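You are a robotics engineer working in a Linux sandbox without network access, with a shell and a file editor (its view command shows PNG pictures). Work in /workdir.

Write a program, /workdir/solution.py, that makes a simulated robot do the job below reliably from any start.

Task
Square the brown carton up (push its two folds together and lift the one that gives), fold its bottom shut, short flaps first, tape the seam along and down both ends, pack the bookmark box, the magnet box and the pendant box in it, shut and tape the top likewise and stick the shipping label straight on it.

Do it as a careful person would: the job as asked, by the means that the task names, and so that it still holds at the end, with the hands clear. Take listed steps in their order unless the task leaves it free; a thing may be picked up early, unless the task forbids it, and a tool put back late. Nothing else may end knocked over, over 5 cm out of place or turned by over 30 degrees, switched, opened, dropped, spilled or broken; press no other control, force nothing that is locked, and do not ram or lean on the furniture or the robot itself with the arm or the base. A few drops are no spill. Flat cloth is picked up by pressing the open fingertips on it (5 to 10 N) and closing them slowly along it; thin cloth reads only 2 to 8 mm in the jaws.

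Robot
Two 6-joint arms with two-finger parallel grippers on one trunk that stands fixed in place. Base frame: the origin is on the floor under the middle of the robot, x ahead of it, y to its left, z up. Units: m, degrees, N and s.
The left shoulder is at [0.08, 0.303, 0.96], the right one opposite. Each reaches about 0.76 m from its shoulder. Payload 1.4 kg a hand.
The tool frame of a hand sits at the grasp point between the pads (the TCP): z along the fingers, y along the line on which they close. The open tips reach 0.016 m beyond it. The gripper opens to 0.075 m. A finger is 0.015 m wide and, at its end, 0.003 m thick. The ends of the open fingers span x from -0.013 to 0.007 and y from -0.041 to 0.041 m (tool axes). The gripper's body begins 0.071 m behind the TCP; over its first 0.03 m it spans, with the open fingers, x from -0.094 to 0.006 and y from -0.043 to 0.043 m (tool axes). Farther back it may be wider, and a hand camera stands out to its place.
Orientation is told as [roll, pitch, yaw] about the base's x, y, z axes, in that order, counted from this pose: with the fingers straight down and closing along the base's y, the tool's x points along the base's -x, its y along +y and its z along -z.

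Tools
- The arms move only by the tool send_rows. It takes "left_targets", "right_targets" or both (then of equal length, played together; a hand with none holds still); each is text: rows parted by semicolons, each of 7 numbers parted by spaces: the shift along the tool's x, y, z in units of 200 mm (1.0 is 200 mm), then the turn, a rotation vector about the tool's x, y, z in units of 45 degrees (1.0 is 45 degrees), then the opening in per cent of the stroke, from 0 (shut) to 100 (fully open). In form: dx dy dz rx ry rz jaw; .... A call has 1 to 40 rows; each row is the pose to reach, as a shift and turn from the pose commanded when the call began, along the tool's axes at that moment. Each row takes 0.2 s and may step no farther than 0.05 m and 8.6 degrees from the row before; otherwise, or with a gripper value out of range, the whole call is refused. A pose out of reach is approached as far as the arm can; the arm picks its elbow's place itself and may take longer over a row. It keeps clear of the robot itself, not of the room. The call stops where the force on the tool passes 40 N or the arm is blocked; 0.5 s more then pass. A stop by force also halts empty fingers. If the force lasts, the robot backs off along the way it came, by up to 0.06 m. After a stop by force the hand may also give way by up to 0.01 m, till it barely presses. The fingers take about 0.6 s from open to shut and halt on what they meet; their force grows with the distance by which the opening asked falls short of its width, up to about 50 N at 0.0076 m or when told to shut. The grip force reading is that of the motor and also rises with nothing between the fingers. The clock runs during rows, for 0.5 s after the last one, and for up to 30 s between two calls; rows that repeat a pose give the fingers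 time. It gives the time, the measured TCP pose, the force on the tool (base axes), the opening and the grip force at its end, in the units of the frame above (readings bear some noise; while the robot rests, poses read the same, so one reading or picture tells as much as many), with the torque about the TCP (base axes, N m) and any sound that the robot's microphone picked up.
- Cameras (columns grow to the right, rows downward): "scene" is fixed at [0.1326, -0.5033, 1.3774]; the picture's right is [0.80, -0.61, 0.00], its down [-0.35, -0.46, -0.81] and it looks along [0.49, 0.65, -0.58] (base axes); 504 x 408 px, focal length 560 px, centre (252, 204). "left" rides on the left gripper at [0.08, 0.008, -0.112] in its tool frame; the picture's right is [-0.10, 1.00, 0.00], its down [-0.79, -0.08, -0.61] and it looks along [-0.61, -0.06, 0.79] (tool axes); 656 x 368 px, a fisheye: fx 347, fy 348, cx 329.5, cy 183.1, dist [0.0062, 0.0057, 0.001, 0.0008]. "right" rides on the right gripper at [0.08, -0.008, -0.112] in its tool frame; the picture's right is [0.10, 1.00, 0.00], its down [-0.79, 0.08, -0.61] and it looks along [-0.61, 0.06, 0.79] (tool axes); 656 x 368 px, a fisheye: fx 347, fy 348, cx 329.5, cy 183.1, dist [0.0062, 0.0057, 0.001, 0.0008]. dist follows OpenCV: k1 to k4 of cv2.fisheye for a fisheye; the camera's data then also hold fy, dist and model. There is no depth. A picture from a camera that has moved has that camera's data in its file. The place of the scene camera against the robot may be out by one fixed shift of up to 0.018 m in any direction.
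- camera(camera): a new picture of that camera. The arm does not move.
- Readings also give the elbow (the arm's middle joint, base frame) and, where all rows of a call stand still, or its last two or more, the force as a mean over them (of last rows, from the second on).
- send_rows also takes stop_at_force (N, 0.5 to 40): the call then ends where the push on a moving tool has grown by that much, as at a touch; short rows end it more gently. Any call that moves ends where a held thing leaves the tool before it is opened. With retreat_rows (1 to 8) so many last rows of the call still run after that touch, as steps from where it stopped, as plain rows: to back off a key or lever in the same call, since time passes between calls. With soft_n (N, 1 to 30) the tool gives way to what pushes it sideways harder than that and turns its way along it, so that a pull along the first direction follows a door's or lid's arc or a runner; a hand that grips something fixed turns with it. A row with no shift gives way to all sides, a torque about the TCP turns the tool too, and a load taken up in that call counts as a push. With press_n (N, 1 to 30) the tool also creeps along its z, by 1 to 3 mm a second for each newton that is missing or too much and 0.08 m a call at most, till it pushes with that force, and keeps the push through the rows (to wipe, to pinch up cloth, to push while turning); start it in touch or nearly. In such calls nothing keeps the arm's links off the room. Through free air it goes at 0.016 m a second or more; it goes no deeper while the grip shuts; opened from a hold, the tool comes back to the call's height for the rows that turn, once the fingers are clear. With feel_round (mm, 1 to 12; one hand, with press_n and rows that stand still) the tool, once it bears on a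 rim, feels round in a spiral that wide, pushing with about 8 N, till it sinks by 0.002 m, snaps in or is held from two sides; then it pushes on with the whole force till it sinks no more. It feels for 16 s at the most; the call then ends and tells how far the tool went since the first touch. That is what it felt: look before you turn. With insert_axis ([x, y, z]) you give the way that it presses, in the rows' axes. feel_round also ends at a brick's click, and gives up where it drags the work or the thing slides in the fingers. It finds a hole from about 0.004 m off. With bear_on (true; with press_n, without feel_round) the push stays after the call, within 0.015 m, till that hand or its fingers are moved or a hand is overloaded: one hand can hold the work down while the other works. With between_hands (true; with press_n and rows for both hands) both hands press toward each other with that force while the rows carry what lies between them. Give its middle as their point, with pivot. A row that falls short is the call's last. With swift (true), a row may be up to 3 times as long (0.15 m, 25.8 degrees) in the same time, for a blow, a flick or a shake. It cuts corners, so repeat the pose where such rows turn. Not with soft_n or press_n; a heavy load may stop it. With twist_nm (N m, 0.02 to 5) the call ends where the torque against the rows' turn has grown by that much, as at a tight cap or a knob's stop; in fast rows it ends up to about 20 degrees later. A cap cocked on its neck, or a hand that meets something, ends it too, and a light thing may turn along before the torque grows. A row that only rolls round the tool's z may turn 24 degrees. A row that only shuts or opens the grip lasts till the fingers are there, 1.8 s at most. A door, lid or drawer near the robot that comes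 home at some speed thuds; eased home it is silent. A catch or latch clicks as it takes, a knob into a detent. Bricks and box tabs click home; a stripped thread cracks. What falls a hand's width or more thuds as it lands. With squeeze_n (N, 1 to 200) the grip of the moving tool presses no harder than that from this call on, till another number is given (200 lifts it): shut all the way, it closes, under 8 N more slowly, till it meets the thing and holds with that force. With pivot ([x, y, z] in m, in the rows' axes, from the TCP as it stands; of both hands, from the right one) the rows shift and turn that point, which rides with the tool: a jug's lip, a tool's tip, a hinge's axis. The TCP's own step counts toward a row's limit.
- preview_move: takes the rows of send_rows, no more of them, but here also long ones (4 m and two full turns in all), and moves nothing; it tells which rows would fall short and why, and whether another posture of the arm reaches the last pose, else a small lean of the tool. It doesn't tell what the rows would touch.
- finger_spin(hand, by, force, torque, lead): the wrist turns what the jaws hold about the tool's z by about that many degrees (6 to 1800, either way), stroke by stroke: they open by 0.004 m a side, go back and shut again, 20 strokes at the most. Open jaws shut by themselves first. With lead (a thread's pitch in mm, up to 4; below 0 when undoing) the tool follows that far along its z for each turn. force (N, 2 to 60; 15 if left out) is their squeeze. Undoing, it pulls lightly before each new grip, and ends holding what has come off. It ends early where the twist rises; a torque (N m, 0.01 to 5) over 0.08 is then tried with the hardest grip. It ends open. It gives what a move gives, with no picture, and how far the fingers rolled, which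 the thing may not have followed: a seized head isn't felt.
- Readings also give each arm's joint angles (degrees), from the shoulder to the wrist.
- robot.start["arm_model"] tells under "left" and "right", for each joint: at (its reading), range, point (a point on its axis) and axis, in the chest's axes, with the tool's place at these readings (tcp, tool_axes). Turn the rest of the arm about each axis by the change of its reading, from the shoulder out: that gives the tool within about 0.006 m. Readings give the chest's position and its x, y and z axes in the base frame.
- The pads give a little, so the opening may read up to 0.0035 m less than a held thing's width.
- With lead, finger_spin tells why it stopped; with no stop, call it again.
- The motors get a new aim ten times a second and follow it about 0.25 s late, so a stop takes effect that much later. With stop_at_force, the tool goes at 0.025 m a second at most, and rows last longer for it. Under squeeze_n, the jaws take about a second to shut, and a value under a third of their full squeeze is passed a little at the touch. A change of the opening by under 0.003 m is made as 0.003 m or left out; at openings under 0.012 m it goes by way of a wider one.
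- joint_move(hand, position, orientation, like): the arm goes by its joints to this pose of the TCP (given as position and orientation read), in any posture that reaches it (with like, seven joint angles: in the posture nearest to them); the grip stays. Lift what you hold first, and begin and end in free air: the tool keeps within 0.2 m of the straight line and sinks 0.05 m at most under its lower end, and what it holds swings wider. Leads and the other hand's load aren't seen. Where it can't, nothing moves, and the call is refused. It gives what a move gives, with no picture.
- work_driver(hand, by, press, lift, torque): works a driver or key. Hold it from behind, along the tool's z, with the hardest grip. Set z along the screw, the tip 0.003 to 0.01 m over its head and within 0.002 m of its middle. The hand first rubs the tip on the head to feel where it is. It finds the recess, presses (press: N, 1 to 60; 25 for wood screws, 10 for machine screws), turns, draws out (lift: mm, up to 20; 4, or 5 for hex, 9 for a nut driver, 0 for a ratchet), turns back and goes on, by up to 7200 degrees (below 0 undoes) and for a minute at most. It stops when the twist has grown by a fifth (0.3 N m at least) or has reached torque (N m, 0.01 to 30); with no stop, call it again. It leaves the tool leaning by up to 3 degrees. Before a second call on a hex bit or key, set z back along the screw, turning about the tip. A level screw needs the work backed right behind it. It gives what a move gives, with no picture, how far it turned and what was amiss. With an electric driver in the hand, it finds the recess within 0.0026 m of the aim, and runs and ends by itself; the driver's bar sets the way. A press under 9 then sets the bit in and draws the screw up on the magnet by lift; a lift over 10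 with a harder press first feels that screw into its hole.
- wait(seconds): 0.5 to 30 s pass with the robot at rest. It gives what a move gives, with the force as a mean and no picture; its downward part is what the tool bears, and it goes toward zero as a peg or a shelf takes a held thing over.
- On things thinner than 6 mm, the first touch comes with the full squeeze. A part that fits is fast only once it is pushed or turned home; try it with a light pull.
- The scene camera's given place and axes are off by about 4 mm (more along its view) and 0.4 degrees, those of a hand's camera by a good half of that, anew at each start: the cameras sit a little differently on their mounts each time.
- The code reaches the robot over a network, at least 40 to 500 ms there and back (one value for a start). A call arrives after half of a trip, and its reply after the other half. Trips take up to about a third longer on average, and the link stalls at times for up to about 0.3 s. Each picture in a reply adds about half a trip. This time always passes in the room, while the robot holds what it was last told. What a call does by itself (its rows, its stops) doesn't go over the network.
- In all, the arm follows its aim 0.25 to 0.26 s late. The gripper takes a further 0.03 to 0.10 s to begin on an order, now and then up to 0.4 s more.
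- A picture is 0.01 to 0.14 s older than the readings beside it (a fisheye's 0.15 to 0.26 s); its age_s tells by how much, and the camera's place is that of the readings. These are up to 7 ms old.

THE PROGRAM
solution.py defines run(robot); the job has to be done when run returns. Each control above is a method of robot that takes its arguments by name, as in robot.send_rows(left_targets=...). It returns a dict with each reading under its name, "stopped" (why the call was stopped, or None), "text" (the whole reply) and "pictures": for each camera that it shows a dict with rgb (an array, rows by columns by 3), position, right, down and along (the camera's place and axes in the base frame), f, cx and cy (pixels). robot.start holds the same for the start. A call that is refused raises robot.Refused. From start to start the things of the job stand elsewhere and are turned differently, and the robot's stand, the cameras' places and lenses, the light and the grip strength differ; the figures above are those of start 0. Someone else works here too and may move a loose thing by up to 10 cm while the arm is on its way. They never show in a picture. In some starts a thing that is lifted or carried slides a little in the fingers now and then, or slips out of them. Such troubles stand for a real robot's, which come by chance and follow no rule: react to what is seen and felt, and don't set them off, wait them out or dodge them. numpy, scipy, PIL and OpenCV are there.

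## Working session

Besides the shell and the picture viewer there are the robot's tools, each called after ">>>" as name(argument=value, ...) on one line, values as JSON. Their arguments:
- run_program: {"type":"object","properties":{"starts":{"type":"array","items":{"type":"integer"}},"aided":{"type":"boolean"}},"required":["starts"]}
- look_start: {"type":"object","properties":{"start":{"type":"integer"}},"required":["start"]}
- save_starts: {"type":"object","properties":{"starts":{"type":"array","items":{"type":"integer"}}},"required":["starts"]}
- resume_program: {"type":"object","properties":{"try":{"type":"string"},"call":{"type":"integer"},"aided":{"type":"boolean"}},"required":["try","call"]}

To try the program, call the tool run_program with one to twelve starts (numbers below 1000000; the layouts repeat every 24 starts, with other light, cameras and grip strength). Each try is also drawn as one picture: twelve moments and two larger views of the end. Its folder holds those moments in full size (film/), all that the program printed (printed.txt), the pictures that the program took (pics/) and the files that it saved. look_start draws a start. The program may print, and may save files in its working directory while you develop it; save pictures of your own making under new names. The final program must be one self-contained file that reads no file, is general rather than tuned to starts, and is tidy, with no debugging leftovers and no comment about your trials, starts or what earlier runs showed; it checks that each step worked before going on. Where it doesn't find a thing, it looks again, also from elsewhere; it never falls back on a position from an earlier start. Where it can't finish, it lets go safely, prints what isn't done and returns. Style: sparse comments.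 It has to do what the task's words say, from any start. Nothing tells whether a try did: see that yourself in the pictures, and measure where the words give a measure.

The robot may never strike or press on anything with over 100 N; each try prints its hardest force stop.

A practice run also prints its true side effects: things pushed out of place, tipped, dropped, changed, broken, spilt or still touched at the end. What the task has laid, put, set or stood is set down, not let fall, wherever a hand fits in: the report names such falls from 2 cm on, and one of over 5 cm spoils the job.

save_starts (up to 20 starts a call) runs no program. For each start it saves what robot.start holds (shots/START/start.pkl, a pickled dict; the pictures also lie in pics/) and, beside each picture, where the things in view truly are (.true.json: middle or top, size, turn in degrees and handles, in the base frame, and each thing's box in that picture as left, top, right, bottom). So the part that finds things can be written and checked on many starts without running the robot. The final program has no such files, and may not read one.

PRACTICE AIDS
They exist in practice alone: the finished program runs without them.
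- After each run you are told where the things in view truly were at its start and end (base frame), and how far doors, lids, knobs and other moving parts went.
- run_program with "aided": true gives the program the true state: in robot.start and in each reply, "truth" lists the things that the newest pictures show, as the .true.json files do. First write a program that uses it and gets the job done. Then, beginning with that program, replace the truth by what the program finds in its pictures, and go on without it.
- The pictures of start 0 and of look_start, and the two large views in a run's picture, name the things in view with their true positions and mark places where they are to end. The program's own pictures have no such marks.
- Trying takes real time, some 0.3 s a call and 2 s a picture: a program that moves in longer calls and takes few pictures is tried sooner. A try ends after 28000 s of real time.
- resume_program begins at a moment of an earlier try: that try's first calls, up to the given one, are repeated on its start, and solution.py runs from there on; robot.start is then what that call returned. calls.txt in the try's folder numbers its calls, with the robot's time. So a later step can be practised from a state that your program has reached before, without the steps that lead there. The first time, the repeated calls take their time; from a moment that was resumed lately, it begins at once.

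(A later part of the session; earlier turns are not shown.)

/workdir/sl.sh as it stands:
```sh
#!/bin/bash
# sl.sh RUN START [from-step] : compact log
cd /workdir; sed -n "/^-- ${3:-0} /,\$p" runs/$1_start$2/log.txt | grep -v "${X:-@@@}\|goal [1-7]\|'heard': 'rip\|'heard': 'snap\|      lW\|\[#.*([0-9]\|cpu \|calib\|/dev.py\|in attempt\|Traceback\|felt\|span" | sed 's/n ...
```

```bash
cd /workdir; for s in 58 32 39 43 27; do echo "=== $s"; tail -n 4 runs/072_start$s/printed.txt | cut -c1-220; done; sed -n 1,380p src/m_job.py
```

```text
=== 58
=== 32
=== 39
=== 43
=== 27
# ---------------------------------------------------------------- the carton

def both(function):
    return {h: function(h) for h in HANDS}


class Job(Gun):
    def choose_station(self):
        """The carton's place for folding, taping and packing."""
        fixed = self.blocks("carton", "gun", *BOXES)
        body = np.array([(x, y, 0.02, 0.001) for x in np.linspace(-HALF_L, HALF_L, 7) for y in np.linspace(-HALF_W, HALF_W, 5)])
        boxes = [lying(T, BOXES[name][1]) for name, T in self.boxes.items()]

        def score(C):
            deck, there = UPTURNED.height, placed(C, body)
            rooms = [room(h, on_short_flap(C, h, deck, 160, 4), on_long_flap(C, h, deck, 0, off=0.015)) for h in HANDS]
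            rooms += [room("left", astride(C, deck + 0.08)), room("right", *packing_way(C, "bookmark", -7))]
            gun = placed(rolling(C, -0.126, 0.05, 80), GUN_BALLS)
            need = min(min(rooms) * 0.002, self.on_table(there), beside(there, fixed) - 0.02, beside(gun, fixed), 0.02)
            return need + 0.3 * min(beside(there, boxes) - 0.03, 0) - 0.02 * norm(C[:2, 3] - (0.43, -0.13))

        spots = [flat_pose(x, y, yaw) for x in np.arange(0.42, 0.5, 0.01) for y in np.arange(-0.16, -0.065, 0.01) for yaw in (-89, -85)]
        self.station, value = first_good(spots, score, 1)
        if value < -0.03:
            raise Failed("there is no place to work on the carton")

    def plan_sliding(self):
        """A pose of the flat carton in which both hands get at its folds, and their poses for sliding it there."""
        C, fixed = self.carton, self.blocks("carton", "gun", *BOXES)

        def score(F):
            return min(self.slack(h, [before_fold(F, h, z) for z in (0.008, 0.05)], fixed) for h in HANDS)

        def press_for(hand, places):
            options = [on_flat(hand, along, across, pitch) for pitch in (8, 16) for across in (-0.03, -0.07) for along in places]
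            return first_good(options, lambda press: self.slack(hand, [blend(C, F, s) @ press for s in (0, 0.5, 1)], fixed), 0.015)[0]

        if score(C) > 0.008:
            return C, {}
        F = first_good([blend(C, self.station @ pose((-0.03, 0.02, 0)), s) for s in (0.25, 0.4, 0.55, 0.7, 0.85, 1)], score, 0.02)[0]
        return F, {"left": press_for("left", (-0.04, 0.0)), "right": press_for("right", (0.19, 0.15))}

    def plan_squaring(self, C):
        """Choose where the raised carton is bent over; returns the room that the squaring takes."""
        fixed, ahead = self.blocks("carton", "gun", *BOXES), self.station @ pose((0, 0.036, 0))
        leaning = np.array([(x, y, z, 0.005) for x, z in ((-0.2, 0.09), (-0.11, 0.01), (0, 0.01)) for y in (-0.12, 0, 0.12)])

        def score(D):
            right = [at_fold(D, "right", *fold_at(86))] + [on_ridge(D, a, 6) for a in (88, 134)]
            return min(self.slack("right", right, fixed), self.slack("left", leaving_fold(D), fixed), beside(placed(D, leaning), fixed),
                       *[room(h, on_end(D, h, -0.036, HALF_W, 30)) * 0.002 for h in HANDS])

        within = sorted((C @ pose((s, 0, 0)) for s in np.arange(0.05, 0.111, 0.02)), key=lambda D: gap(D, ahead)[0])
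        D = self.bending = first_good([blend(D, ahead, s) for s in (0, 0.25, 0.5, 0.75, 1) for D in within], score, 0.012)[0]
        tube = D @ pose((0, -0.036, 0))
        return ([Block(blend(C, D, s), (HALF_L, FLAP_END - 0.005, 0.1)) for s in (0.5, 1)] + [Block(D, (0.13, 0.11, 0.1))]
                + [footprint(C, h, before_fold(C, h, 0.008)) for h in HANDS]
                + [Block(blend(tube, self.station, s), (HALF_L + 0.012, HALF_W + 0.015, 0.1)) for s in (0, 0.25, 0.5, 0.75)])

    def make_room(self):
        for _ in range(4):
            self.choose_station()
            C, (F, presses) = self.carton, self.plan_sliding()
            keep_out = self.plan_squaring(F) + [Block(self.station, (HALF_L + 0.02, HALF_W + 0.025, 0.1))]
            for way in [blend(C, F, s) for s in (0.5, 1) if presses]:
                keep_out += [Block(way @ pose(FLAT_BULK[0]), FLAT_BULK[1])] + [footprint(way, h, way @ presses[h]) for h in HANDS]
            self.rest("left")
            if self.gun_home is None:
                self.locate_gun(self.gun @ TURNING)
                self.gun_home = self.gun
            self.gun_turned = self.gun_spot(keep_out)
            self.turn_gun(self.gun_turned)
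            self.clear_table(keep_out)
            if self.find_flat_again() < 0.02:
                if not presses:
                    return
                self.drag(self.carton, F, presses, 6)
                self.carton = F
                self.find_flat_again()
                print("   slid", gap(C, F), gap(self.carton, F))  # DEBUG
        raise Failed("the flat carton does not come to lie within reach")

    def find_flat_again(self):
        before, found = self.carton, []
        self.bulk, self.form, self.shear = FLAT_BULK, None, 88.0
        for h in HANDS:
            if apart(self.partner(h), arm_balls(h, at_fold(before, h, 0.075, 0.2), 0)) < 0.05:
                self.rest(other(h))
            near = at_fold(self.carton, h, 0.075 + 0.15 * MIRROR[h], 0.12)
            found.append(self.seek(lambda views: find_flat(views[-1:]), "flat carton", h, apply(self.carton, FLAT_BULK[0]),
                                   distances=(0.28, 0.36), near=near))
        self.carton = blend(*found, 0.5)
        return gap(before, self.carton)[0]

    def feel_table(self, poses):
        """How far above or below these poses each hand meets the table: as measured, and as commanded."""
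        rig, found = self.rig, {}
        rig.move(speed=0.06, **{h: up(T, 0.012) for h, T in poses.items()})
        rig.move(speed=0.02, hold=1, **{h: up(T, 0.008) for h, T in poses.items()})
        first = both(lambda h: (rig.at[h][2, 3] - rig.cmd[h][2, 3], rig.force(h)[2]))
        for height in np.arange(0.007, -0.018, -0.0012):
            todo = [h for h in poses if h not in found]
            if not todo:
                return found
            rig.move(hold=1, **{h: up(poses[h], height) for h in todo})
            for h in todo:
                lag, force = np.subtract((rig.at[h][2, 3] - rig.cmd[h][2, 3], rig.force(h)[2]), first[h])
                if lag > 0.0012 and force > 2 or force > 7:
                    found[h] = (rig.at[h][2, 3] - poses[h][2, 3], height)
        raise Failed("the table is not felt")

    def raise_fold(self, hardest, rise):
        """Push the folds together and lift the right one till the end walls stand; tells whether it gave."""
        rig, C, D, flat = self.rig, self.carton, self.bending, self.form is None
        first = 2 if flat else 90 - self.shear
        for h in HANDS:
            self.travel(h, before_fold(C, h, 0.05, first), jaw=0.0)
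        seen = find_flat([rig.look("scene")]) if flat else None
        if seen is not None and gap(seen, C)[0] > 0.025:
            return False
        felt = self.feel_table({h: before_fold(C, h, 0, first) for h in HANDS[:1 + flat]})
        print("   felt", felt, None if seen is None else gap(seen, C))  # DEBUG
        C = C @ pose((-0.011, 0, 0))
        level = {"left": felt["left"][1] + 0.001, "right": felt["right"][0] + 0.0063 + rise if flat else 0.0}
        crease = level["right"]

        def at_folds(F, angle, lifted=0.0, slack=0.0):
            along, height = fold_at(angle)
            return {"left": at_fold(F, "left", FOLD_A, level["left"] + lifted, lifted * 400),
                    "right": at_fold(F, "right", along + slack, level["right"] + height)}

        def clamp(*stages, speed=0.03):
            paths = both(lambda h: [])
            for angle, force, *rest in stages:
                F, lifted = rest or (C, 0)
                along, height = fold_at(angle)
                push, poses = unit(F[:3, 0] * (along + 0.11) + EZ * height) * force, at_folds(F, angle, lifted)
                for h, load in (("left", push * (1, 1, 0)), ("right", -push)):
                    paths[h].append(pushing(h, poses[h], (load, apply(poses[h], (0.007, 0, 0.016)))))
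            stop = rig.move(speed=speed, hold=2, **paths)
            st(rig, str(stages[-1][:2])); rig.look("scene"); print("      ", angles())  # DEBUG
            return stop, norm(apply(rig.at["left"], TIP) - apply(rig.at["right"], TIP))

        for slack in (0.025, 0.023):
            rig.move(speed=0.03, hold=1, **at_folds(C, first, slack=slack))
            level["right"] = crease - (rig.at["right"][2, 3] - rig.cmd["right"][2, 3])
        clamp((first, 0))
        if flat:
            stop, span = clamp((2, 7))
            for force in np.linspace(8, hardest, 5):
                stop = stop or clamp((8, force))[0]
            if not stop:
                stop, shorter = clamp((14, 17), (20, 12), (30, 9), (35, 7), speed=0.05)
            if stop or shorter > span - 0.008:
                clamp((8, 6), (2, 3), speed=0.05)
                rig.move(**both(lambda h: [before_fold(self.carton, h, z) for z in (0.01, 0.05)]))
                self.set_carton(self.carton, TUBE)
                return False
        clamp(*[stage for stage in ((40, 6), (50, 5), (60, 4), (70, 3), (80, 3), (86, 3)) if stage[0] > first], speed=0.06)
        clamp((86, 1.5, C, 0.012))
        clamp(*[(86, 2.5, blend(C, D, s), 0.012) for s in (0.25, 0.5, 0.75, 1)], speed=0.05)
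        rig.move(right=[on_ridge(D, 88, 4), on_ridge(D, 97, 6)], speed=0.04, hold=2)
        rig.move(left=leaving_fold(D))
        self.set_carton(D, TUBE)
        return True

    def bend_over(self, seconds):
        """Bend the walls' creases well past square, so that they spring back to it."""
        rig, C = self.rig, self.carton
        rig.move(right=[on_ridge(C, a, 6) for a in (105, 115, 125, 134)], speed=0.05)
        rig.wait(seconds)
        rig.move(right=[on_ridge(C, a, 3) for a in (125, 115, 105)] + [on_ridge(C, 95, 0), up(on_ridge(C, 92, 0), 0.04)], speed=0.05)

    def square(self):
        for hardest, rise in ((26, 0), (26, 0.0015), (22, -0.001), (26, 0.0025), (28, 0), (26, 0.001)):
            if self.raise_fold(hardest, rise):
                self.bend_over(20)
            if self.form is TUBE:
                self.measure("right", "left")
                if self.shear < 12:
                    return
            if self.shear > 78 and self.find_flat_again() > 0.02:
                self.make_room()
        raise Failed("the carton does not square up")

    def hinge(self, keys, force, weight):
        """Take the carton between two fingertips and lead them through keys of (frame, across, height, pitch)."""
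        rig, (first, last) = self.rig, (keys[0], keys[-1])
        for h in HANDS:
            self.travel(h, on_end(first[0], h, *first[1:], off=0.025), jaw=0.0)
        rig.move(speed=0.04, hold=2, **both(lambda h: [on_end(first[0], h, *first[1:], off=0.002), on_end(first[0], h, *first[1:], force)]))
        if len(keys) > 6: rig.move(speed=0.06, hold=2, **both(lambda h: [on_end(key[0], h, *key[1:], force, 0, weight) for key in keys[1:5]])); rig.look("scene"); report(self); keys = keys[4:]  # DEBUG
        stop = rig.move(speed=0.06, hold=2, **both(lambda h: [on_end(key[0], h, *key[1:], force, 0, weight) for key in keys[1:-1]]))
        rig.move(speed=0.03, hold=1, **both(lambda h: on_end(last[0], h, *last[1:], force / 3)))
        rig.move(speed=0.05, **both(lambda h: [on_end(last[0], h, *last[1:], off=off) for off in (0.003, 0.03)]))
        return stop

    def stand_up(self):
        """Lift the tube off-centre, so that it swings bottom up, and set it on its top flaps."""
        keys = ((0, HALF_W, 30), (0, 0.13, 30), (0.1, 0.17, 30), (0.3, 0.195, 28), (0.5, 0.2, 25), (1, 0.19, 20), (1, 0.174, 20), (1, 0.168, 20))
        for force in (7, 6, 8, 5):
            start = self.carton @ pose((0, -0.036, 0))
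            self.hinge([(blend(start, self.station, s), 0, height, pitch) for s, height, pitch in keys], force, 1.2)
            self.recognise(TALL, TUBE)
            if self.form is TALL:
                return self.settle()
            self.measure(*HANDS)
        raise Failed("the carton does not stand up")

    def astray(self):
        off = gap(self.carton, self.station)
        return off[0] > 0.02 or off[1] > 6

    def settle(self):
        """Measure the carton, and carry it back to its station if it has left it."""
        for _ in range(4):
            found = self.measure(*HANDS)
            if not self.astray():
                return found
            height, lift = (0.085, 0.0) if self.form in (OPEN, SHUT, AJAR[SHUT]) else (0.16, 0.01)
            keys = ((self.carton, 0), (self.carton, lift), (self.station, lift), (self.station, 0), (self.station, 0))
            self.hinge([(C, 0, height + z, 20) for C, z in keys], 7, 1.2 if lift else 0)
            self.carton = self.station
        raise Failed("the carton does not stay in its place")

    def fold_short_flaps(self, deck, seconds):
        """Both together, far past level, so that they spring back to it."""
        rig, C = self.rig, self.carton
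        for h in HANDS:
            self.travel(h, on_short_flap(C, h, deck, 0, off=0.025), jaw=0.0)
        rig.move(speed=0.05, **both(lambda h: on_short_flap(C, h, deck, 0, off=0.003)))
        way = [(a, 1.5) for a in range(15, 121, 15)] + [(135, 3), (150, 4), (160, 4)]
        rig.move(speed=0.04, hold=1, **both(lambda h: [on_short_flap(C, h, deck, *key) for key in way]))
        rig.wait(seconds)
        st(rig, "short"); rig.look("scene"); print("      ", angles())  # DEBUG
        rig.move(speed=0.05, **both(lambda h: [on_short_flap(C, h, deck, a) for a in range(150, 40, -15)]
                                    + [up(on_short_flap(C, h, deck, 45, off=0.02), 0.04)]))

    def fold_long_flaps(self, deck, drift):
        """Both together, following the carton's drift toward the robot; returns the angle up to which the fingers had them."""
        rig, C = self.rig, self.carton

        def at(hand, angle, force=0.0):
            return on_long_flap(C @ pose((0, -drift * angle / 90, 0)), hand, deck, angle, force)

        for h in ("right", "left"):
            self.travel(h, up(on_long_flap(C, h, deck, 0, off=0.015), 0.035), jaw=0.0)
        rig.move(speed=0.05, **both(lambda h: [on_long_flap(C, h, deck, 0, off=off) for off in (0.015, 0.002)]))
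        marks = np.arange(-10, 105, 1.0)
        tips = [np.array([apply(at(h, a), TIP) for a in marks]) for h in HANDS]
        angle, peak, forces = 0.0, 0.0, vec(3, 3)
        for _ in range(26):
            goal = min(angle + (9 if 20 < angle < 50 else 12), 93)
            if rig.move(speed=0.05, hold=1, **{h: at(h, goal, force) for h, force in zip(HANDS, forces)}):
                break
            each = marks[[np.linalg.norm(way - apply(rig.at[h], TIP), axis=1).argmin() for h, way in zip(HANDS, tips)]]
            rig.look("scene"); print(f"     goal {goal:.0f} F {forces.round(1)}", each, angles())  # DEBUG
            peak, lags = max(peak, forces.mean()), goal - each - 3
            forces = np.clip(forces + 0.2 * lags + 0.12 * lags.mean(), 2, 11)
            if forces.mean() < peak / 2 - 0.5 or angle > 55 and forces[1] > forces[0] + 2:
                angle = min(angle, 70)
                break
            angle = each.min()
            if angle > 84:
                break
        if angle > 78:
            rig.wait(8)
        back = [a for a in (75, 60, 45, 30, 15) if 35 < a < angle] + [min(angle, 35)]
        rig.move(speed=0.06, **both(lambda h: [at(h, a) for a in back] + [up(on_long_flap(C, h, deck, back[-1], off=0.015), 0.04)]))
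        return angle

    def shut(self, form, angle=0.0):
        """Fold the flaps of one face; the short ones are passed over once the long ones stand at an angle."""
        for seconds, drift in ((20, 0.003), (30, 0.008), (30, 0.004), (30, 0.011), (30, 0.0)):
            if angle < 20:
                self.fold_short_flaps(form.height, seconds)
            last = self.fold_long_flaps(form.height, drift)
            angle = max(angle, last)
            self.set_carton(self.carton, AJAR[form])
            if last <= 78:
                self.bulk = ((0, 0, form.half[2] + 0.037), form.half + (0, 0, 0.037))
            self.measure(*HANDS)
            if last > 78 and not self.astray():
                return
            self.settle()
        raise Failed("the flaps do not fold down")

    def tape_lies(self, found, hand, line, side, need):
        """Whether tape covers a line on the carton; looks more closely if the pictures at hand don't show it."""
        if any(tape_share(view, C, *line) > need for view, C in found):
            return True
        points, views = apply(self.carton, chain(*line[:2], 6)), []
        for _ in range(2):
            views += self.view_from(hand, points.mean(0), (0.24, 0.32), (55, 90) if side[2] else (25, 50),
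                                    avoid=views, show=points, side=side)
            if views and tape_share(views[-1], self.carton, *line) > need:
                return True
        return False

    def tails_lie(self, found):
        return all(self.tape_lies([(view, C)], view.name, tail_line(self.form, view.name), -inward(C, view.name), 0.6)
                   for view, C in found)

    def seam_lies(self, found, deck):
        return self.tape_lies(found, "right", seam_line(deck), EZ, 0.85)

    def seal(self, form):
        for attempt in range(4):
            if attempt or self.form is not form:
                self.tape(form)
            if self.form is form or self.seam_lies(self.settle(), form.height):
                self.set_carton(self.carton, form)
                found = self.settle()
                if self.seam_lies(found, form.height) and self.tails_lie(found):
                    return
            elif attempt % 2:
                self.shut(form, 45)
        raise Failed("the tape does not stay on the seam")

    def turn_over(self):
        """Lift the carton off-centre twice: it swings onto its far side, and from there onto its bottom."""
        S = self.station
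        for _ in range(5):
            C = self.carton
            if self.form is UPTURNED:
                self.hinge([(C, -0.055, 0.115, 25), (C, -0.05, 0.145, 25), (C, -0.04, 0.175, 25), (C, -0.03, 0.192, 25),
                            (S, 0.022, 0.192, 25), (S, 0.03, 0.17, 25), (S, 0.0255, 0.14, 25), (S, 0.0255, 0.129, 25)], 5, 1.2)
            else:
                self.hinge([(C, -0.009, 0.0725, 32), (C, -0.009, 0.1, 32), (C, -0.005, 0.125, 32), (C, 0, 0.145, 30),
                            (S, -0.012, 0.145, 18), (S, -0.006, 0.105, 18), (S, -0.006, 0.093, 18)], 5, 1.2)
            self.recognise(UPTURNED, LYING, OPEN)
            if self.form is OPEN:
                return self.settle()
            self.measure(*HANDS)
        raise Failed("the carton does not turn over")

    def recognise(self, *forms):
        """Tell from its outline and its tape which way up the carton stands near its station."""
        half = np.max([form.half for form in forms], 0) + (0.012, 0.03, 0.005)

        def guess(form):
            merit, fits = 0, [find_carton(view, form, near) for view in views]
            for view, (C, _, share) in zip(views, fits):
                lines = [tail_line(form, view.name)] if form in TAILS else []
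                merit += share + sum(tape_marks(view, C, *line) @ (2, -1) / 15 for line in lines)
            print("   merit", round(merit, 2))  # DEBUG
            return merit, blend(fits[0][0], fits[1][0], 0.5), form

        found = self.station
        for _ in range(2):
            self.carton = near = found
            self.form, self.bulk = forms[0], ((0, 0, half[2]), half)
            views = [self.view_carton(h, lambda views: views[-1]) for h in ("right", "left")]
            _, found, form = highest(map(guess, forms))
            if gap(near, found)[0] < 0.04:
                break
        self.set_carton(found, form)
        report(self)  # DEBUG

    def label_grasp(self, C):
        """How the left hand can peel the label off and lay it on a carton at C, and with how much room."""
        blocks = self.blocks("label", "carton") + [Block(up(C, SHUT.half[2]), SHUT.half + 0.003)]

        def score(grasp):
            return min(self.slack("left", peeling(self.label, *grasp), blocks, LABEL_JAW), room("left", *laying(C, grasp[0])) * 0.002)

        return first_good([(twist, pitch, roll) for twist in (0, -12, 12, -20, 20, -26, 26, -32, 32, -38) for roll in (0, -8, 8)
                           for pitch in (30, 38)], score, 0.01)

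    def take_label(self):
        """Peel the label off its feeder; returns the poses for laying it."""
        rig = self.rig
        for _ in range(5):
            old = self.label
            self.label = self.seek(lambda views: find_label(views, old[:3, 3]), "label", "left", apply(old, (0, 0, FEEDER_TOP)),
                                   distances=(0.2, 0.26), near=up(peeling(old, *self.label_grasp(self.carton)[0])[2], 0.06))
            grasp, value = self.label_grasp(self.carton)
            if gap(old, self.label)[0] > 0.025 or value < -0.004:
                continue
            self.travel("left", peeling(self.label, *grasp)[0], jaw=LABEL_JAW)
```

```bash
cd /workdir; echo 58; T=60 W=200 ./sl.sh 072 58 2; echo; echo 32; T=45 W=200 ./sl.sh 072 32 3
```

```text
58
-- 2 squaring the carton up 16:27:40
 fit right [-13.1 -1.5 -1.2 -1.6 -3.3] 0.99
 fit left [ 8.2 7.5 0.1 -2.2 -3.5] 0.71
 carton true-in-frame [ 1. -12. 79.] yaw -0.3 z-axis [0. 0. 1.] lW=92 gun 12 6 -0.2
== 2 done at call 158, 278 s
-- 3 standing it bottom up 16:29:30
 carton true-in-frame [ -2. -61. 151.] yaw 10.8 z-axis [ 0.92 0.35 -0.2 ] lW=64 gun 12 6 -0.2
 fit right [ 3.2 21.1 18.9 22.8 -0.5] 0.90
 fit left [ 6.4 18. 18.8 25.6 1.5] 0.92
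 merit 1.82
 fit right [-35.5 63.8 19. -3.5 0.3] 0.40
 fit left [ 29. 78.7 -15. 4.4 -0.2] 0.05
 merit 0.45
 carton true-in-frame [ 3. -10. 126.] yaw 11.0 z-axis [0.95 0.32 0. ] lW=65 gun 12 6 -0.2
 fit left [ 7.5 -6.7 7.4 21.5 -7.1] 0.72
 travel off right None [0.005 0.826] [-0.004 -0.004 -0.001]
 fit right [-8.1 8.5 15.2 22.4 -0.8] 0.90
 carton true-in-frame [ -0. -8. 126.] yaw 12.3 z-axis [0.95 0.32 0. ] lW=65 gun 12 6 -0.2
== 3 done at call 179, 310 s
-- 4 shutting its bottom 16:30:07
 !#183 {'stopped in row 23 (left hand)': 'the force on the tool passed its limit at 43 N (the readings are from after the stop); the commanded pose is now the measured one', 'stopped': 'stopped in row
[#185 344s] short | l p=[ 0.423 -0.092 0.924] e=[0. 0. 0.] F=[-3.2 4.2 11.4] o=0.0 | r p=[ 0.451 -0.217 0.893] e=[ 0. -0. -0.] F=[-0.8 -0.8 2.4] o=0.0
 !#187 {'stopped in row 6 (left hand)': 'the force on the tool passed its limit at 43 N (the readings are from after the stop); the commanded pose is now the measured one', 'stopped': 'stopped in row 
 travel off left None [0.017 3.527] [-0.001 0.003 -0.016]
 goal 89 F [2. 2.] [92. 95.] lW=44
 fit left [ 103. -104.7 -11.9 0. -0.1] 0.18
 fit left [ 81.7 -90.4 48.2 0. -0. ] 0.78
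 fit right [ 91.5 -136.4 58.1 0. -0. ] 0.04
 fit right [128. -32. 25.5 0. 0. ] 0.00
 fit scene [ 76.1 -40.5 25.6 0. -0. ] 0.10
 fit right [135.9 -81.2 3.3 0. 0. ] 0.28
 fit scene [ 64. -96. -24. 0. 0.] 0.00
 fit right [60. -4. 66. 0. 0.] 0.00
 fit scene [ 76. -26.9 17.4 0. 0. ] 0.06
 File "/workdir/src/m_job.py", line 466, in <lambda>
 File "/workdir/src/m_job.py", line 282, in shut
 File "/workdir/src/j_place.py", line 204, in measure
 File "/workdir/src/j_place.py", line 190, in view_carton
 File "/workdir/src/j_place.py", line 152, in seek
dev.Failed: the carton is not to be seen
[#227 403s] END | l p=[0.445 0.011 1.09 ] e=[2. 1. 2.] F=[-2.5 0.2 -1.7] o=0.0 | r p=[ 0.465 -0.199 1.056] e=[-1. 1. -1.] F=[-1.7 -0.9 -0.7] o=0.0
 carton true-in-frame [ 44. -36. 85.] yaw -0.6 z-axis [0.16 0.21 0.97] lW=44 gun 12 6 -0.2

32
-- 3 standing it bottom up 16:30:29
 travel off left None [0.009 2.896] [-0.006 -0.005 0.004]
 !#173 {'left hand out of reach, approached as far as the arm can': "row 1 (row 1: the arm would meet the robot's body; short by 0.007 m and 3.0 degrees)"}
 travel off left out of reach [0.01 3.618] [-0.007 -0.006 0.004]
 !#175 {'left hand out of reach, approached as far as the arm can': "row 5 (row 5: the arm would meet the robot's body; short by 0.011 m and 1.0 degrees)"}
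 travel off left out of reach [0.011 1.395] [-0.001 0.004 0.01 ]
 !#177 {'left hand out of reach, approached as far as the arm can': "row 5 (row 5: the arm would meet the robot's body; short by 0.011 m and 1.0 degrees)"}
 travel off left out of reach [0.011 1.502] [-0. 0.006 0.009]
 !#179 {'left hand out of reach, approached as far as the arm can': "row 12 (row 12: the arm would meet the robot's body; short by 0.004 m and 0.0 degrees)"}
 travel off left out of reach [0.01 4.014] [0.01 0.002 0.004]
 File "/workdir/src/m_job.py", line 203, in stand_up
 File "/workdir/src/m_job.py", line 190, in hinge
 File "/workdir/src/j_place.py", line 105, in travel
dev.Failed: the left arm does not get through
[#180 346s] END | l p=[ 0.329 -0.025 0.843] e=[-2. 2. -5.] F=[-0.5 -0.6 -1.4] o=0.0 | r p=[ 0.377 -0.338 1. ] e=[ 1. -1. -2.] F=[-0.2 -0.2 -1. ] o=0.0
 carton true-in-frame [ 9. -11. 79.] yaw -2.1 z-axis [-0. 0. 1.] lW=93 gun 19 31 1.9
```

```bash
cd /workdir; echo 39; T=40 W=200 ./sl.sh 072 39 3; echo; echo 43; T=30 W=200 ./sl.sh 072 43 9; echo; echo 27; T=40 W=200 ./sl.sh 072 27 13
```

```text
39
-- 3 standing it bottom up 16:32:10
 !#195 {'left hand out of reach, approached as far as the arm can': "row 31 (row 31: the arm would meet the robot's body; short by 0.01 m and 6.0 degrees)"}
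 travel off left out of reach [0.01 6.22] [0.002 0.008 0.006]
 !#197 {'left hand out of reach, approached as far as the arm can': "row 19 (row 19: the arm would meet the robot's body; short by 0.012 m and 2.0 degrees)"}
 travel off left out of reach [0.013 2.098] [0.007 0.003 0.01 ]
 !#199 {'left hand out of reach, approached as far as the arm can': "row 23 (row 23: the arm would meet the robot's body; short by 0.015 m and 2.0 degrees)"}
 travel off left out of reach [0.014 1.491] [0.011 0.008 0.002]
 !#201 {'left hand out of reach, approached as far as the arm can': "row 12 (row 12: the arm would meet the robot's body; short by 0.007 m and 1.0 degrees)"}
 travel off left out of reach [0.008 1.795] [ 0.001 -0.002 0.008]
 !#203 {'left hand out of reach, approached as far as the arm can': "row 16 (row 16: the arm would meet the robot's body; short by 0.014 m and 2.0 degrees)"}
 travel off left out of reach [0.017 2.759] [0.01 0.001 0.014]
 File "/workdir/src/m_job.py", line 203, in stand_up
 File "/workdir/src/m_job.py", line 190, in hinge
 File "/workdir/src/j_place.py", line 105, in travel
dev.Failed: the left arm does not get through
[#204 429s] END | l p=[ 0.333 -0.006 0.851] e=[-1. 2. -3.] F=[ 0.7 -0.1 -1.5] o=0.0 | r p=[ 0.376 -0.338 1.001] e=[ 1. -0. -1.] F=[-0.5 0.5 -0.3] o=0.0
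 carton true-in-frame [ 4. -8. 79.] yaw -1.7 z-axis [-0. 0. 1.] lW=93 gun 11 7 1.4

43
-- 9 packing the pendant box 16:42:14
 fit right [ 0.8 -2.6 0.2 0. -3.3] 0.71
 box pendant 1 0.61 [-19.5 76.5 2. ] 0.60
 File "/workdir/src/m_job.py", line 470, in <lambda>
 File "/workdir/src/k_boxes.py", line 215, in pack
 File "/workdir/src/k_boxes.py", line 198, in fetch
dev.Failed: the pendant box cannot be taken
[#410 878s] END | l p=[0.548 0.157 0.855] e=[2. 0. 1.] F=[-0.1 -0.2 1.3] o=74.9 | r p=[ 0.337 -0.243 0.992] e=[ 1. -0. -0.] F=[1.5 0. 1. ] o=0.0
 carton true-in-frame [ 11. -14. 52.] yaw -1.2 z-axis [-1. 0.04 0. ] kb=90 fb=90 lb=90 lW=88 rb=90 gun 20 15 1.0

27
-- 13 sticking the label on 16:50:40
 fit left [ 4.9 1.6 0.3 0. -4.9] 0.95
 fit right [-5.5 -1.9 -0.6 0. -2.9] 0.84
 fit left [ 4.4 0.9 -2.8 0. -3.4] 0.80
 fit right [-10.8 0.2 0.5 0. -2.1] 0.81
 fit left [ 4.2 1.9 -0.2 0. -3.7] 0.79
 label (-32, 38, 8) 0.008792736006608692 [-0.002 0.001 -0.001]
 !#583 {'stopped in row 7 (left hand)': 'the held thing left the tool; the commanded pose is now the measured one', 'stopped': 'stopped in row 7 (left hand): the held thing left the tool; the commande
[#584 1287s] shut | l p=[0.505 0.045 0.828] e=[0. 0. 0.] F=[-0.8 -1.3 0.7] o=0.0
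 label (-32, 38, 8) 0.01873002782178484 [-0.001 0.001 -0. ]
[#597 1310s] shut | l p=[0.515 0.051 0.823] e=[-2. -0. 0.] F=[-2.8 0.8 1.7] o=0.0
 label (-32, 38, 8) 0.018847196409645932 [-0.002 0.002 0. ]
[#610 1333s] shut | l p=[0.52 0.048 0.823] e=[ -5. -10. -0.] F=[-7.7 -0.4 4.2] o=0.0
 label (-32, 38, 8) 0.017997694656560214 [-0.004 0.001 0.001]
 !#623 {'stopped in row 2 (left hand)': 'the held thing left the tool; the commanded pose is now the measured one', 'stopped': 'stopped in row 2 (left hand): the held thing left the tool; the commande
[#624 1356s] shut | l p=[0.52 0.048 0.823] e=[0. 0. 0.] F=[-1.3 -0.1 0.8] o=0.0
 label (-32, 38, 8) 0.017891017705881668 [-0.002 0.001 0. ]
[#637 1378s] shut | l p=[0.523 0.051 0.823] e=[-6. -6. -1.] F=[-6.1 -1.2 2.7] o=0.0
 File "/workdir/src/m_job.py", line 424, in stick_label
 File "/workdir/src/m_job.py", line 395, in lay_label
 File "/workdir/src/m_job.py", line 392, in take_label
dev.Failed: the label cannot be taken
[#642 1386s] END | l p=[0.48 0.023 0.946] e=[ 1. -1. -2.] F=[ 0. 0. -1.6] o=0.0 | r p=[ 0.368 -0.277 1.035] e=[0. 0. 0.] F=[-0.4 0. -0.1] o=0.0
 carton true-in-frame [-2. 6. 52.] yaw 0.5 z-axis [-0.99 -0.15 0. ] kb=90 kt=90 fb=90 ft=90 lb=90 lt=90 lW=88 rb=90 rt=90 | gun -7 1 1.1
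```

```bash
cd /workdir; for d in runs/06[4-9]_* runs/07*; do [ -f $d/log.txt ] || continue; a=$(sed -n '/^-- 2 /,/^== 2/p' $d/log.txt | grep -o "lW=[0-9]*" | tail -1); b=$(sed -n '/^-- 3 /,/^== 3/p' $d/log.txt | grep -o "lW=[0-9]*" | tr '\n' ' '); [ -n "$b" ] && echo "$(basename $d) $a -> $b"; done
```

```text
064_start19 lW=92 -> lW=82 lW=82 
064_start25 lW=92 -> lW=86 lW=86 
064_start30 lW=93 -> lW=82 lW=81 
064_start36 lW=93 -> lW=89 lW=89 
064_start37 lW=93 -> lW=88 lW=88 
065_start26 lW=92 -> lW=82 lW=82 
065_start27 lW=92 -> lW=86 lW=86 
065_start28 lW=92 -> lW=90 lW=87 
065_start31 lW=93 -> lW=84 lW=81 
065_start32 lW=93 -> lW=84 lW=82 
065_start33 lW=92 -> lW=86 lW=84 
065_start34 lW=93 -> lW=108 lW=93 
065_start35 lW=93 -> lW=90 lW=90 
065_start37 lW=93 -> lW=89 lW=89 
065_start38 lW=92 -> lW=84 lW=83 
065_start39 lW=93 -> lW=111 lW=92 
068_start26 lW=92 -> lW=85 lW=81 lW=81 
068_start27 lW=92 -> lW=83 lW=82 lW=82 
068_start29 lW=92 -> lW=83 lW=76 lW=83 
068_start32 lW=93 -> lW=82 lW=82 lW=82 
068_start34 lW=93 -> lW=92 lW=92 lW=89 lW=88 lW=88 
068_start40 lW=93 -> lW=89 lW=88 lW=88 
068_start41 lW=93 -> lW=87 lW=87 lW=87 
068_start43 lW=93 -> lW=85 lW=84 lW=84 
068_start44 lW=92 -> lW=84 lW=83 lW=83 
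068_start45 lW=93 -> lW=89 lW=89 lW=89 
068_start47 lW=93 -> lW=84 lW=83 lW=83 
072_start27 lW=92 -> lW=87 lW=86 lW=83 
072_start29 lW=92 -> lW=84 lW=83 lW=85 
072_start30 lW=93 -> lW=86 lW=85 lW=85 
072_start32 lW=93 -> lW=93 
072_start35 lW=93 -> lW=90 lW=90 lW=88 lW=87 lW=87 
072_start36 lW=93 -> lW=89 lW=89 lW=89 
072_start39 lW=93 -> lW=93 
072_start43 lW=93 -> lW=88 lW=88 lW=88 
072_start44 lW=93 -> lW=84 lW=84 lW=84 
072_start45 lW=93 -> lW=89 lW=89 lW=89 
072_start58 lW=92 -> lW=64 lW=65 lW=65 
```

```bash
cd /workdir; cat src/k_boxes.py
```

```text
# ---------------------------------------------------------------- moving the boxes

GENTLY = {"stop_at_force": 14}
PACKING_LEANS = (-7, 0, -14)
ALL_LEANS = (0, 12, -12, 24, -24, 36, 44, 50)


def box_jaw(name):
    return min(STROKE, BOXES[name][1][1] + 0.024)


def turns(name):
    return range(0, 360, 90 if name == "pendant" else 180)


def grasps(name, leans=ALL_LEANS):
    """Grasps (turn, lean, offset) of a box, the plainest first."""
    offsets = (0.0, -0.03, 0.03) if name == "bookmark" else (0.0,)
    return [(turn + twist, lean, offset) for twist in (0, -7, 7) for offset in offsets for lean in leans for turn in turns(name)]


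class Boxes(Place):
    def ease(self, name, T, blocks, hand, grasp):
        H = T @ box_grasp(name, *grasp)
        return self.slack(hand, [H, up(H, 0.05)], blocks, box_jaw(name))

    def graspable(self, name, T, blocks, need=0.011, leans=ALL_LEANS):
        return any(self.ease(name, T, blocks, h, grasp) > need for grasp in grasps(name, leans) for h in HANDS)

    def packable(self, name, T, blocks, need=0.011):
        """The right hand's grasp with which a box at T can go into the carton, or None."""
        options = [(turn, lean, PACKING_OFFSET) for lean in PACKING_LEANS for turn in turns(name)]
        grasp, value = first_good(options, lambda grasp: self.ease(name, T, blocks, "right", grasp), 0.011)
        return grasp if value > need else None

    def spot_test(self, name, keep_out, suits):
        """Whether a box may be left at a place: free, suitable, and in no other box's way."""
        blocks, balls = self.blocks(name), box_balls(name)
        others = [(rival, T, self.blocks(name, rival)) for rival, T in self.boxes.items() if rival != name]
        others = [entry for entry in others if self.graspable(*entry)]

        def test(S):
            there, here = placed(S, balls), [lying(S, BOXES[name][1])]
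            return (self.on_table(S[:3, 3]) > 0.04 and beside(there, blocks) > 0.02 and beside(there, keep_out) > 0.008
                    and suits(S) and all(self.graspable(rival, T, rest + here) for rival, T, rest in others))

        return test

    def carry(self, name, keep_out, suits):
        """Lift a box to the nearest place that suits; tells whether there is one."""
        T, blocks, test = self.boxes[name], self.blocks(name), self.spot_test(name, keep_out, suits)
        ways = {}
        for need in (0.009, 0.004):
            for hand, grasp in itertools.product(HANDS, grasps(name)):
                if (hand, grasp[1]) not in ways and self.ease(name, T, blocks, hand, grasp) > need:
                    ways[hand, grasp[1]] = grasp
        spots = [flat_pose(x, y, yaw) for x in np.arange(0.26, 0.62, 0.025) for y in np.arange(-0.6, self.wall, 0.025)
                 for yaw in range(0, turns(name)[1], 15)]
        for S in filter(test, sorted(spots, key=lambda S: norm(S[:3, 3] - T[:3, 3]))) if ways else ():
            for ((hand, _), grasp), turn in itertools.product(ways.items(), turns(name)):
                across = self.form is not None and hand == "left" and S[1, 3] < self.station[1, 3]
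                if not across and self.ease(name, S, blocks, hand, (turn, *grasp[1:])) > 0.008:
                    self.rest(other(hand))
                    if self.pick(name, hand, grasp):
                        self.set_down(hand, name, S, S @ box_grasp(name, turn, *grasp[1:]))
                    return True
        return False

    def drag_plan(self, T, top, balls, blocks, test):
        """A hand, its pose on a thing's top, and a place close by that passes the test and that it can drag the thing to."""
        def ease(S, hand, press):
            return self.slack(hand, [S @ press, up(S @ press, 0.04)], blocks)

        ways = [(h, pressing(top, bearing, tilt, side)) for h in HANDS for tilt in (40, 55)
                for bearing in range(0, 360, 20) for side in (1, -1)]
        ways = [way for way in ways if ease(T, *way) > 0.004]
        steps = np.arange(-0.14, 0.141, 0.02)
        moves = sorted(itertools.product(steps, steps, (0, -15, 15, -30, 30)), key=lambda m: math.hypot(m[0], m[1], m[2] * 0.002))
        close = min(0.008, beside(placed(T, balls), blocks) - 0.002)
        for x, y, turn in [m for m in moves if math.hypot(m[0], m[1]) > 0.03] if ways else ():
            S = shifted(turned(T, apply(T, top), EZ, turn), (x, y, 0))
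            if all(beside(placed(blend(T, S, s), balls), blocks) > close for s in (0.25, 0.5, 0.75, 1)) and test(S):
                way, value = first_good(ways, lambda way: min(ease(blend(T, S, s), *way) for s in (0, 0.5, 1)), 0.012)
                if value > 0.004:
                    return (*way, S)
        return None

    def drag(self, T, S, presses, force):
        """Slide a thing from T to S under the fingertips, whose poses on it are given for one hand or both."""
        def way(hand):
            A, M, B = [blend(T, S, s) @ presses[hand] for s in (0, 0.5, 1)]
            pull = (B[:3, 3] - A[:3, 3]) / max(gap(A, B)[0], 0.02) * force / 2
            keys = ((A, 0), (A, pull), (M, pull), (B, pull), (B, 0))
            return [A] + [pushing(hand, H, (along - EZ * force, apply(H, TIP))) for H, along in keys]

        self.rest(*[h for h in HANDS if h not in presses])
        for h, press in presses.items():
            self.travel(h, up(T @ press, 0.04), jaw=0.0)
        self.rig.move(speed=0.04, turn=15, hold=1, **{h: way(h) for h in presses})
        st(self.rig, "drag")  # DEBUG
        self.rig.move(speed=0.06, **{h: [up(S @ press, z) for z in (0, 0.04)] for h, press in presses.items()})

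    def nudge_box(self, name, keep_out, suits):
        """Drag a box that no grasp can take; tells whether there is a place for it."""
        T, top = self.boxes[name], EZ * BOXES[name][1][2]
        plan = self.drag_plan(T, top, box_balls(name), self.blocks(name), self.spot_test(name, keep_out, suits))
        if plan and self.locate(name, plan[0], T @ plan[1]):
            self.drag(self.boxes[name], plan[2], {plan[0]: plan[1]}, 6)
            self.boxes[name] = plan[2]
            self.locate(name, plan[0], plan[2] @ plan[1])
        return plan is not None

    def locate(self, name, hand, H):
        """Look at a box again; tells whether it still lies about where it was."""
        old, size = self.boxes[name], BOXES[name][1]
        new = self.inspect(lambda views: find_box(views, name, old[:3, 3]), name + " box", hand, H,
                           old[:3, 3] + EZ * size[2], box_jaw(name))
        turn = wrap(heading(new[:3, 0]) - heading(old[:3, 0]), turns(name)[1])
        self.boxes[name] = flat_pose(*new[:2, 3], heading(old[:3, 0]) + turn)
        return norm(new[:3, 3] - old[:3, 3]) < 0.015 and abs(turn) < 9

    def pick(self, name, hand, grasp):
        rig = self.rig
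        if not self.locate(name, hand, self.boxes[name] @ box_grasp(name, *grasp)):
            return False
        H = self.boxes[name] @ box_grasp(name, *grasp)
        if self.ease(name, self.boxes[name], self.blocks(name), hand, grasp) < 0.002:
            return False
        self.travel(hand, up(H, 0.05), jaw=box_jaw(name))
        if not rig.move(speed=0.05, hold=1, options=GENTLY, **{hand: H}):
            if abs(rig.grip(hand, 10) - BOXES[name][1][1]) < 0.006:
                self.load[hand] = placed(inv(box_grasp(name, *grasp)), box_balls(name))
                self.carried = (hand, name, self.boxes.pop(name), H)
                rig.move(speed=0.06, hold=1, **{hand: up(H, 0.04)})
                return True
        rig.release(hand, box_jaw(name))
        rig.move(**{hand: up(H, 0.06)})
        return False

    def set_down(self, hand, name, place, H):
        rig = self.rig
        self.travel(hand, up(H, 0.04))
        rig.move(speed=0.05, hold=1, options=GENTLY, **{hand: H})
        rig.release(hand, box_jaw(name))
        self.load[hand], self.carried, self.boxes[name] = None, None, place
        rig.move(**{hand: up(H, 0.06)})

    def clear_table(self, keep_out):
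        """Move the boxes that lie in the way, or that the carton would hide, to where they can be fetched later."""
        standing = Block(up(self.station, OPEN.height / 2), OPEN.half + 0.008)

        def improve(name):
            T, now, later = self.boxes[name], self.blocks(name), self.blocks(name, "carton") + [standing]
            if beside(placed(T, box_balls(name)), keep_out) > 0 and self.graspable(name, T, later, 0.008):
                return False
            return (self.carry(name, keep_out, lambda S: S[1, 3] < self.station[1, 3] and self.packable(name, S, later))
                    or self.carry(name, keep_out + [self.staging()], lambda S: self.graspable(name, S, later))
                    or self.carry(name, keep_out, lambda S: self.graspable(name, S, later))
                    or self.nudge_box(name, keep_out, lambda S: self.graspable(name, S, later))
                    or not self.graspable(name, T, now, 0.004) and self.nudge_box(name, [], lambda S: self.graspable(name, S, now)))

        for _ in range(10):
            if not any(map(improve, list(self.boxes))):
                break

    def staging(self):
        """Where the left hand passes boxes to the right one."""
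        return Block(self.station @ pose((-0.2, -0.06, 0)), (0.1, 0.11, 0.05))

    def make_way(self, name):
        """Move a box that lies beside the named one or where that is to be passed on."""
        zones = [self.staging(), lying(self.boxes[name], BOXES[name][1] + 0.08)]
        for rival, T in list(self.boxes.items()):
            if rival != name and beside(placed(T, box_balls(rival)), zones) < 0:
                blocks = self.blocks(rival, name)
                if any(self.carry(rival, some, lambda S: self.graspable(rival, S, blocks)) for some in (zones, zones[:1])
                       if beside(placed(T, box_balls(rival)), some) < 0):
                    return True
        return False

    def fetch(self, name):
        """Get a box into the right hand, by way of the table if need be; returns the grasp."""
        for _ in range(10):
            T, blocks = self.boxes[name], self.blocks(name)
            grasp = self.packable(name, T, blocks, 0.004)

            def handy(S):
                return self.graspable(name, S, blocks, leans=ALL_LEANS[:3])

            if grasp:
                self.rest("left")
                if self.pick(name, "right", grasp):
                    return grasp
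            elif not (self.carry(name, [], lambda S: self.packable(name, S, blocks)) or self.make_way(name)
                      or not handy(T) and (self.carry(name, [], handy) or self.nudge_box(name, [], handy))
                      or not self.graspable(name, T, blocks) and self.nudge_box(name, [], lambda S: self.graspable(name, S, blocks))):
                break
        raise Failed(f"the {name} box cannot be taken")

    def lies_inside(self, name):
        middle, views = apply(self.carton, (0, 0, 0.05)), []
        for _ in range(2):
            views += self.view_from("right", middle, (0.3, 0.36), (72, 90), avoid=views, show=apply(self.carton, INSIDE))
            if views and box_area(views[-1], name, self.carton) > 0.17:
                return True
        return False

    def pack(self, name):
        rig = self.rig
        for _ in range(3):
            if name not in self.boxes:
                break
            self.rest("left")
            self.measure("right")
            lean = self.fetch(name)[1]
            way = packing_way(self.carton, name, lean)
            self.travel("right", way[0])
            try:
                stop = rig.move(right=way[1:], speed=0.05, turn=20, hold=1, options=GENTLY)
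            except Slipped:
                stop = None
            st(rig, "seat", ["right"]); rig.look("right")  # DEBUG
            out = [T for T in way[::-1] if T[2, 3] > rig.at["right"][2, 3] + 0.005] or way[:1]
            if stop and rig.at["right"][2, 3] > way[-1][2, 3] + 0.012:
                rig.move(right=out, speed=0.06, turn=20)
                self.set_down(*self.carried)
            else:
                rig.release("right", BOXES[name][1][1] + 0.007)
                self.load["right"], self.carried = None, None
                rig.move(right=out, speed=0.06, turn=20)
        if name in self.boxes or not self.lies_inside(name):
            raise Failed(f"the {name} box does not go in")
```

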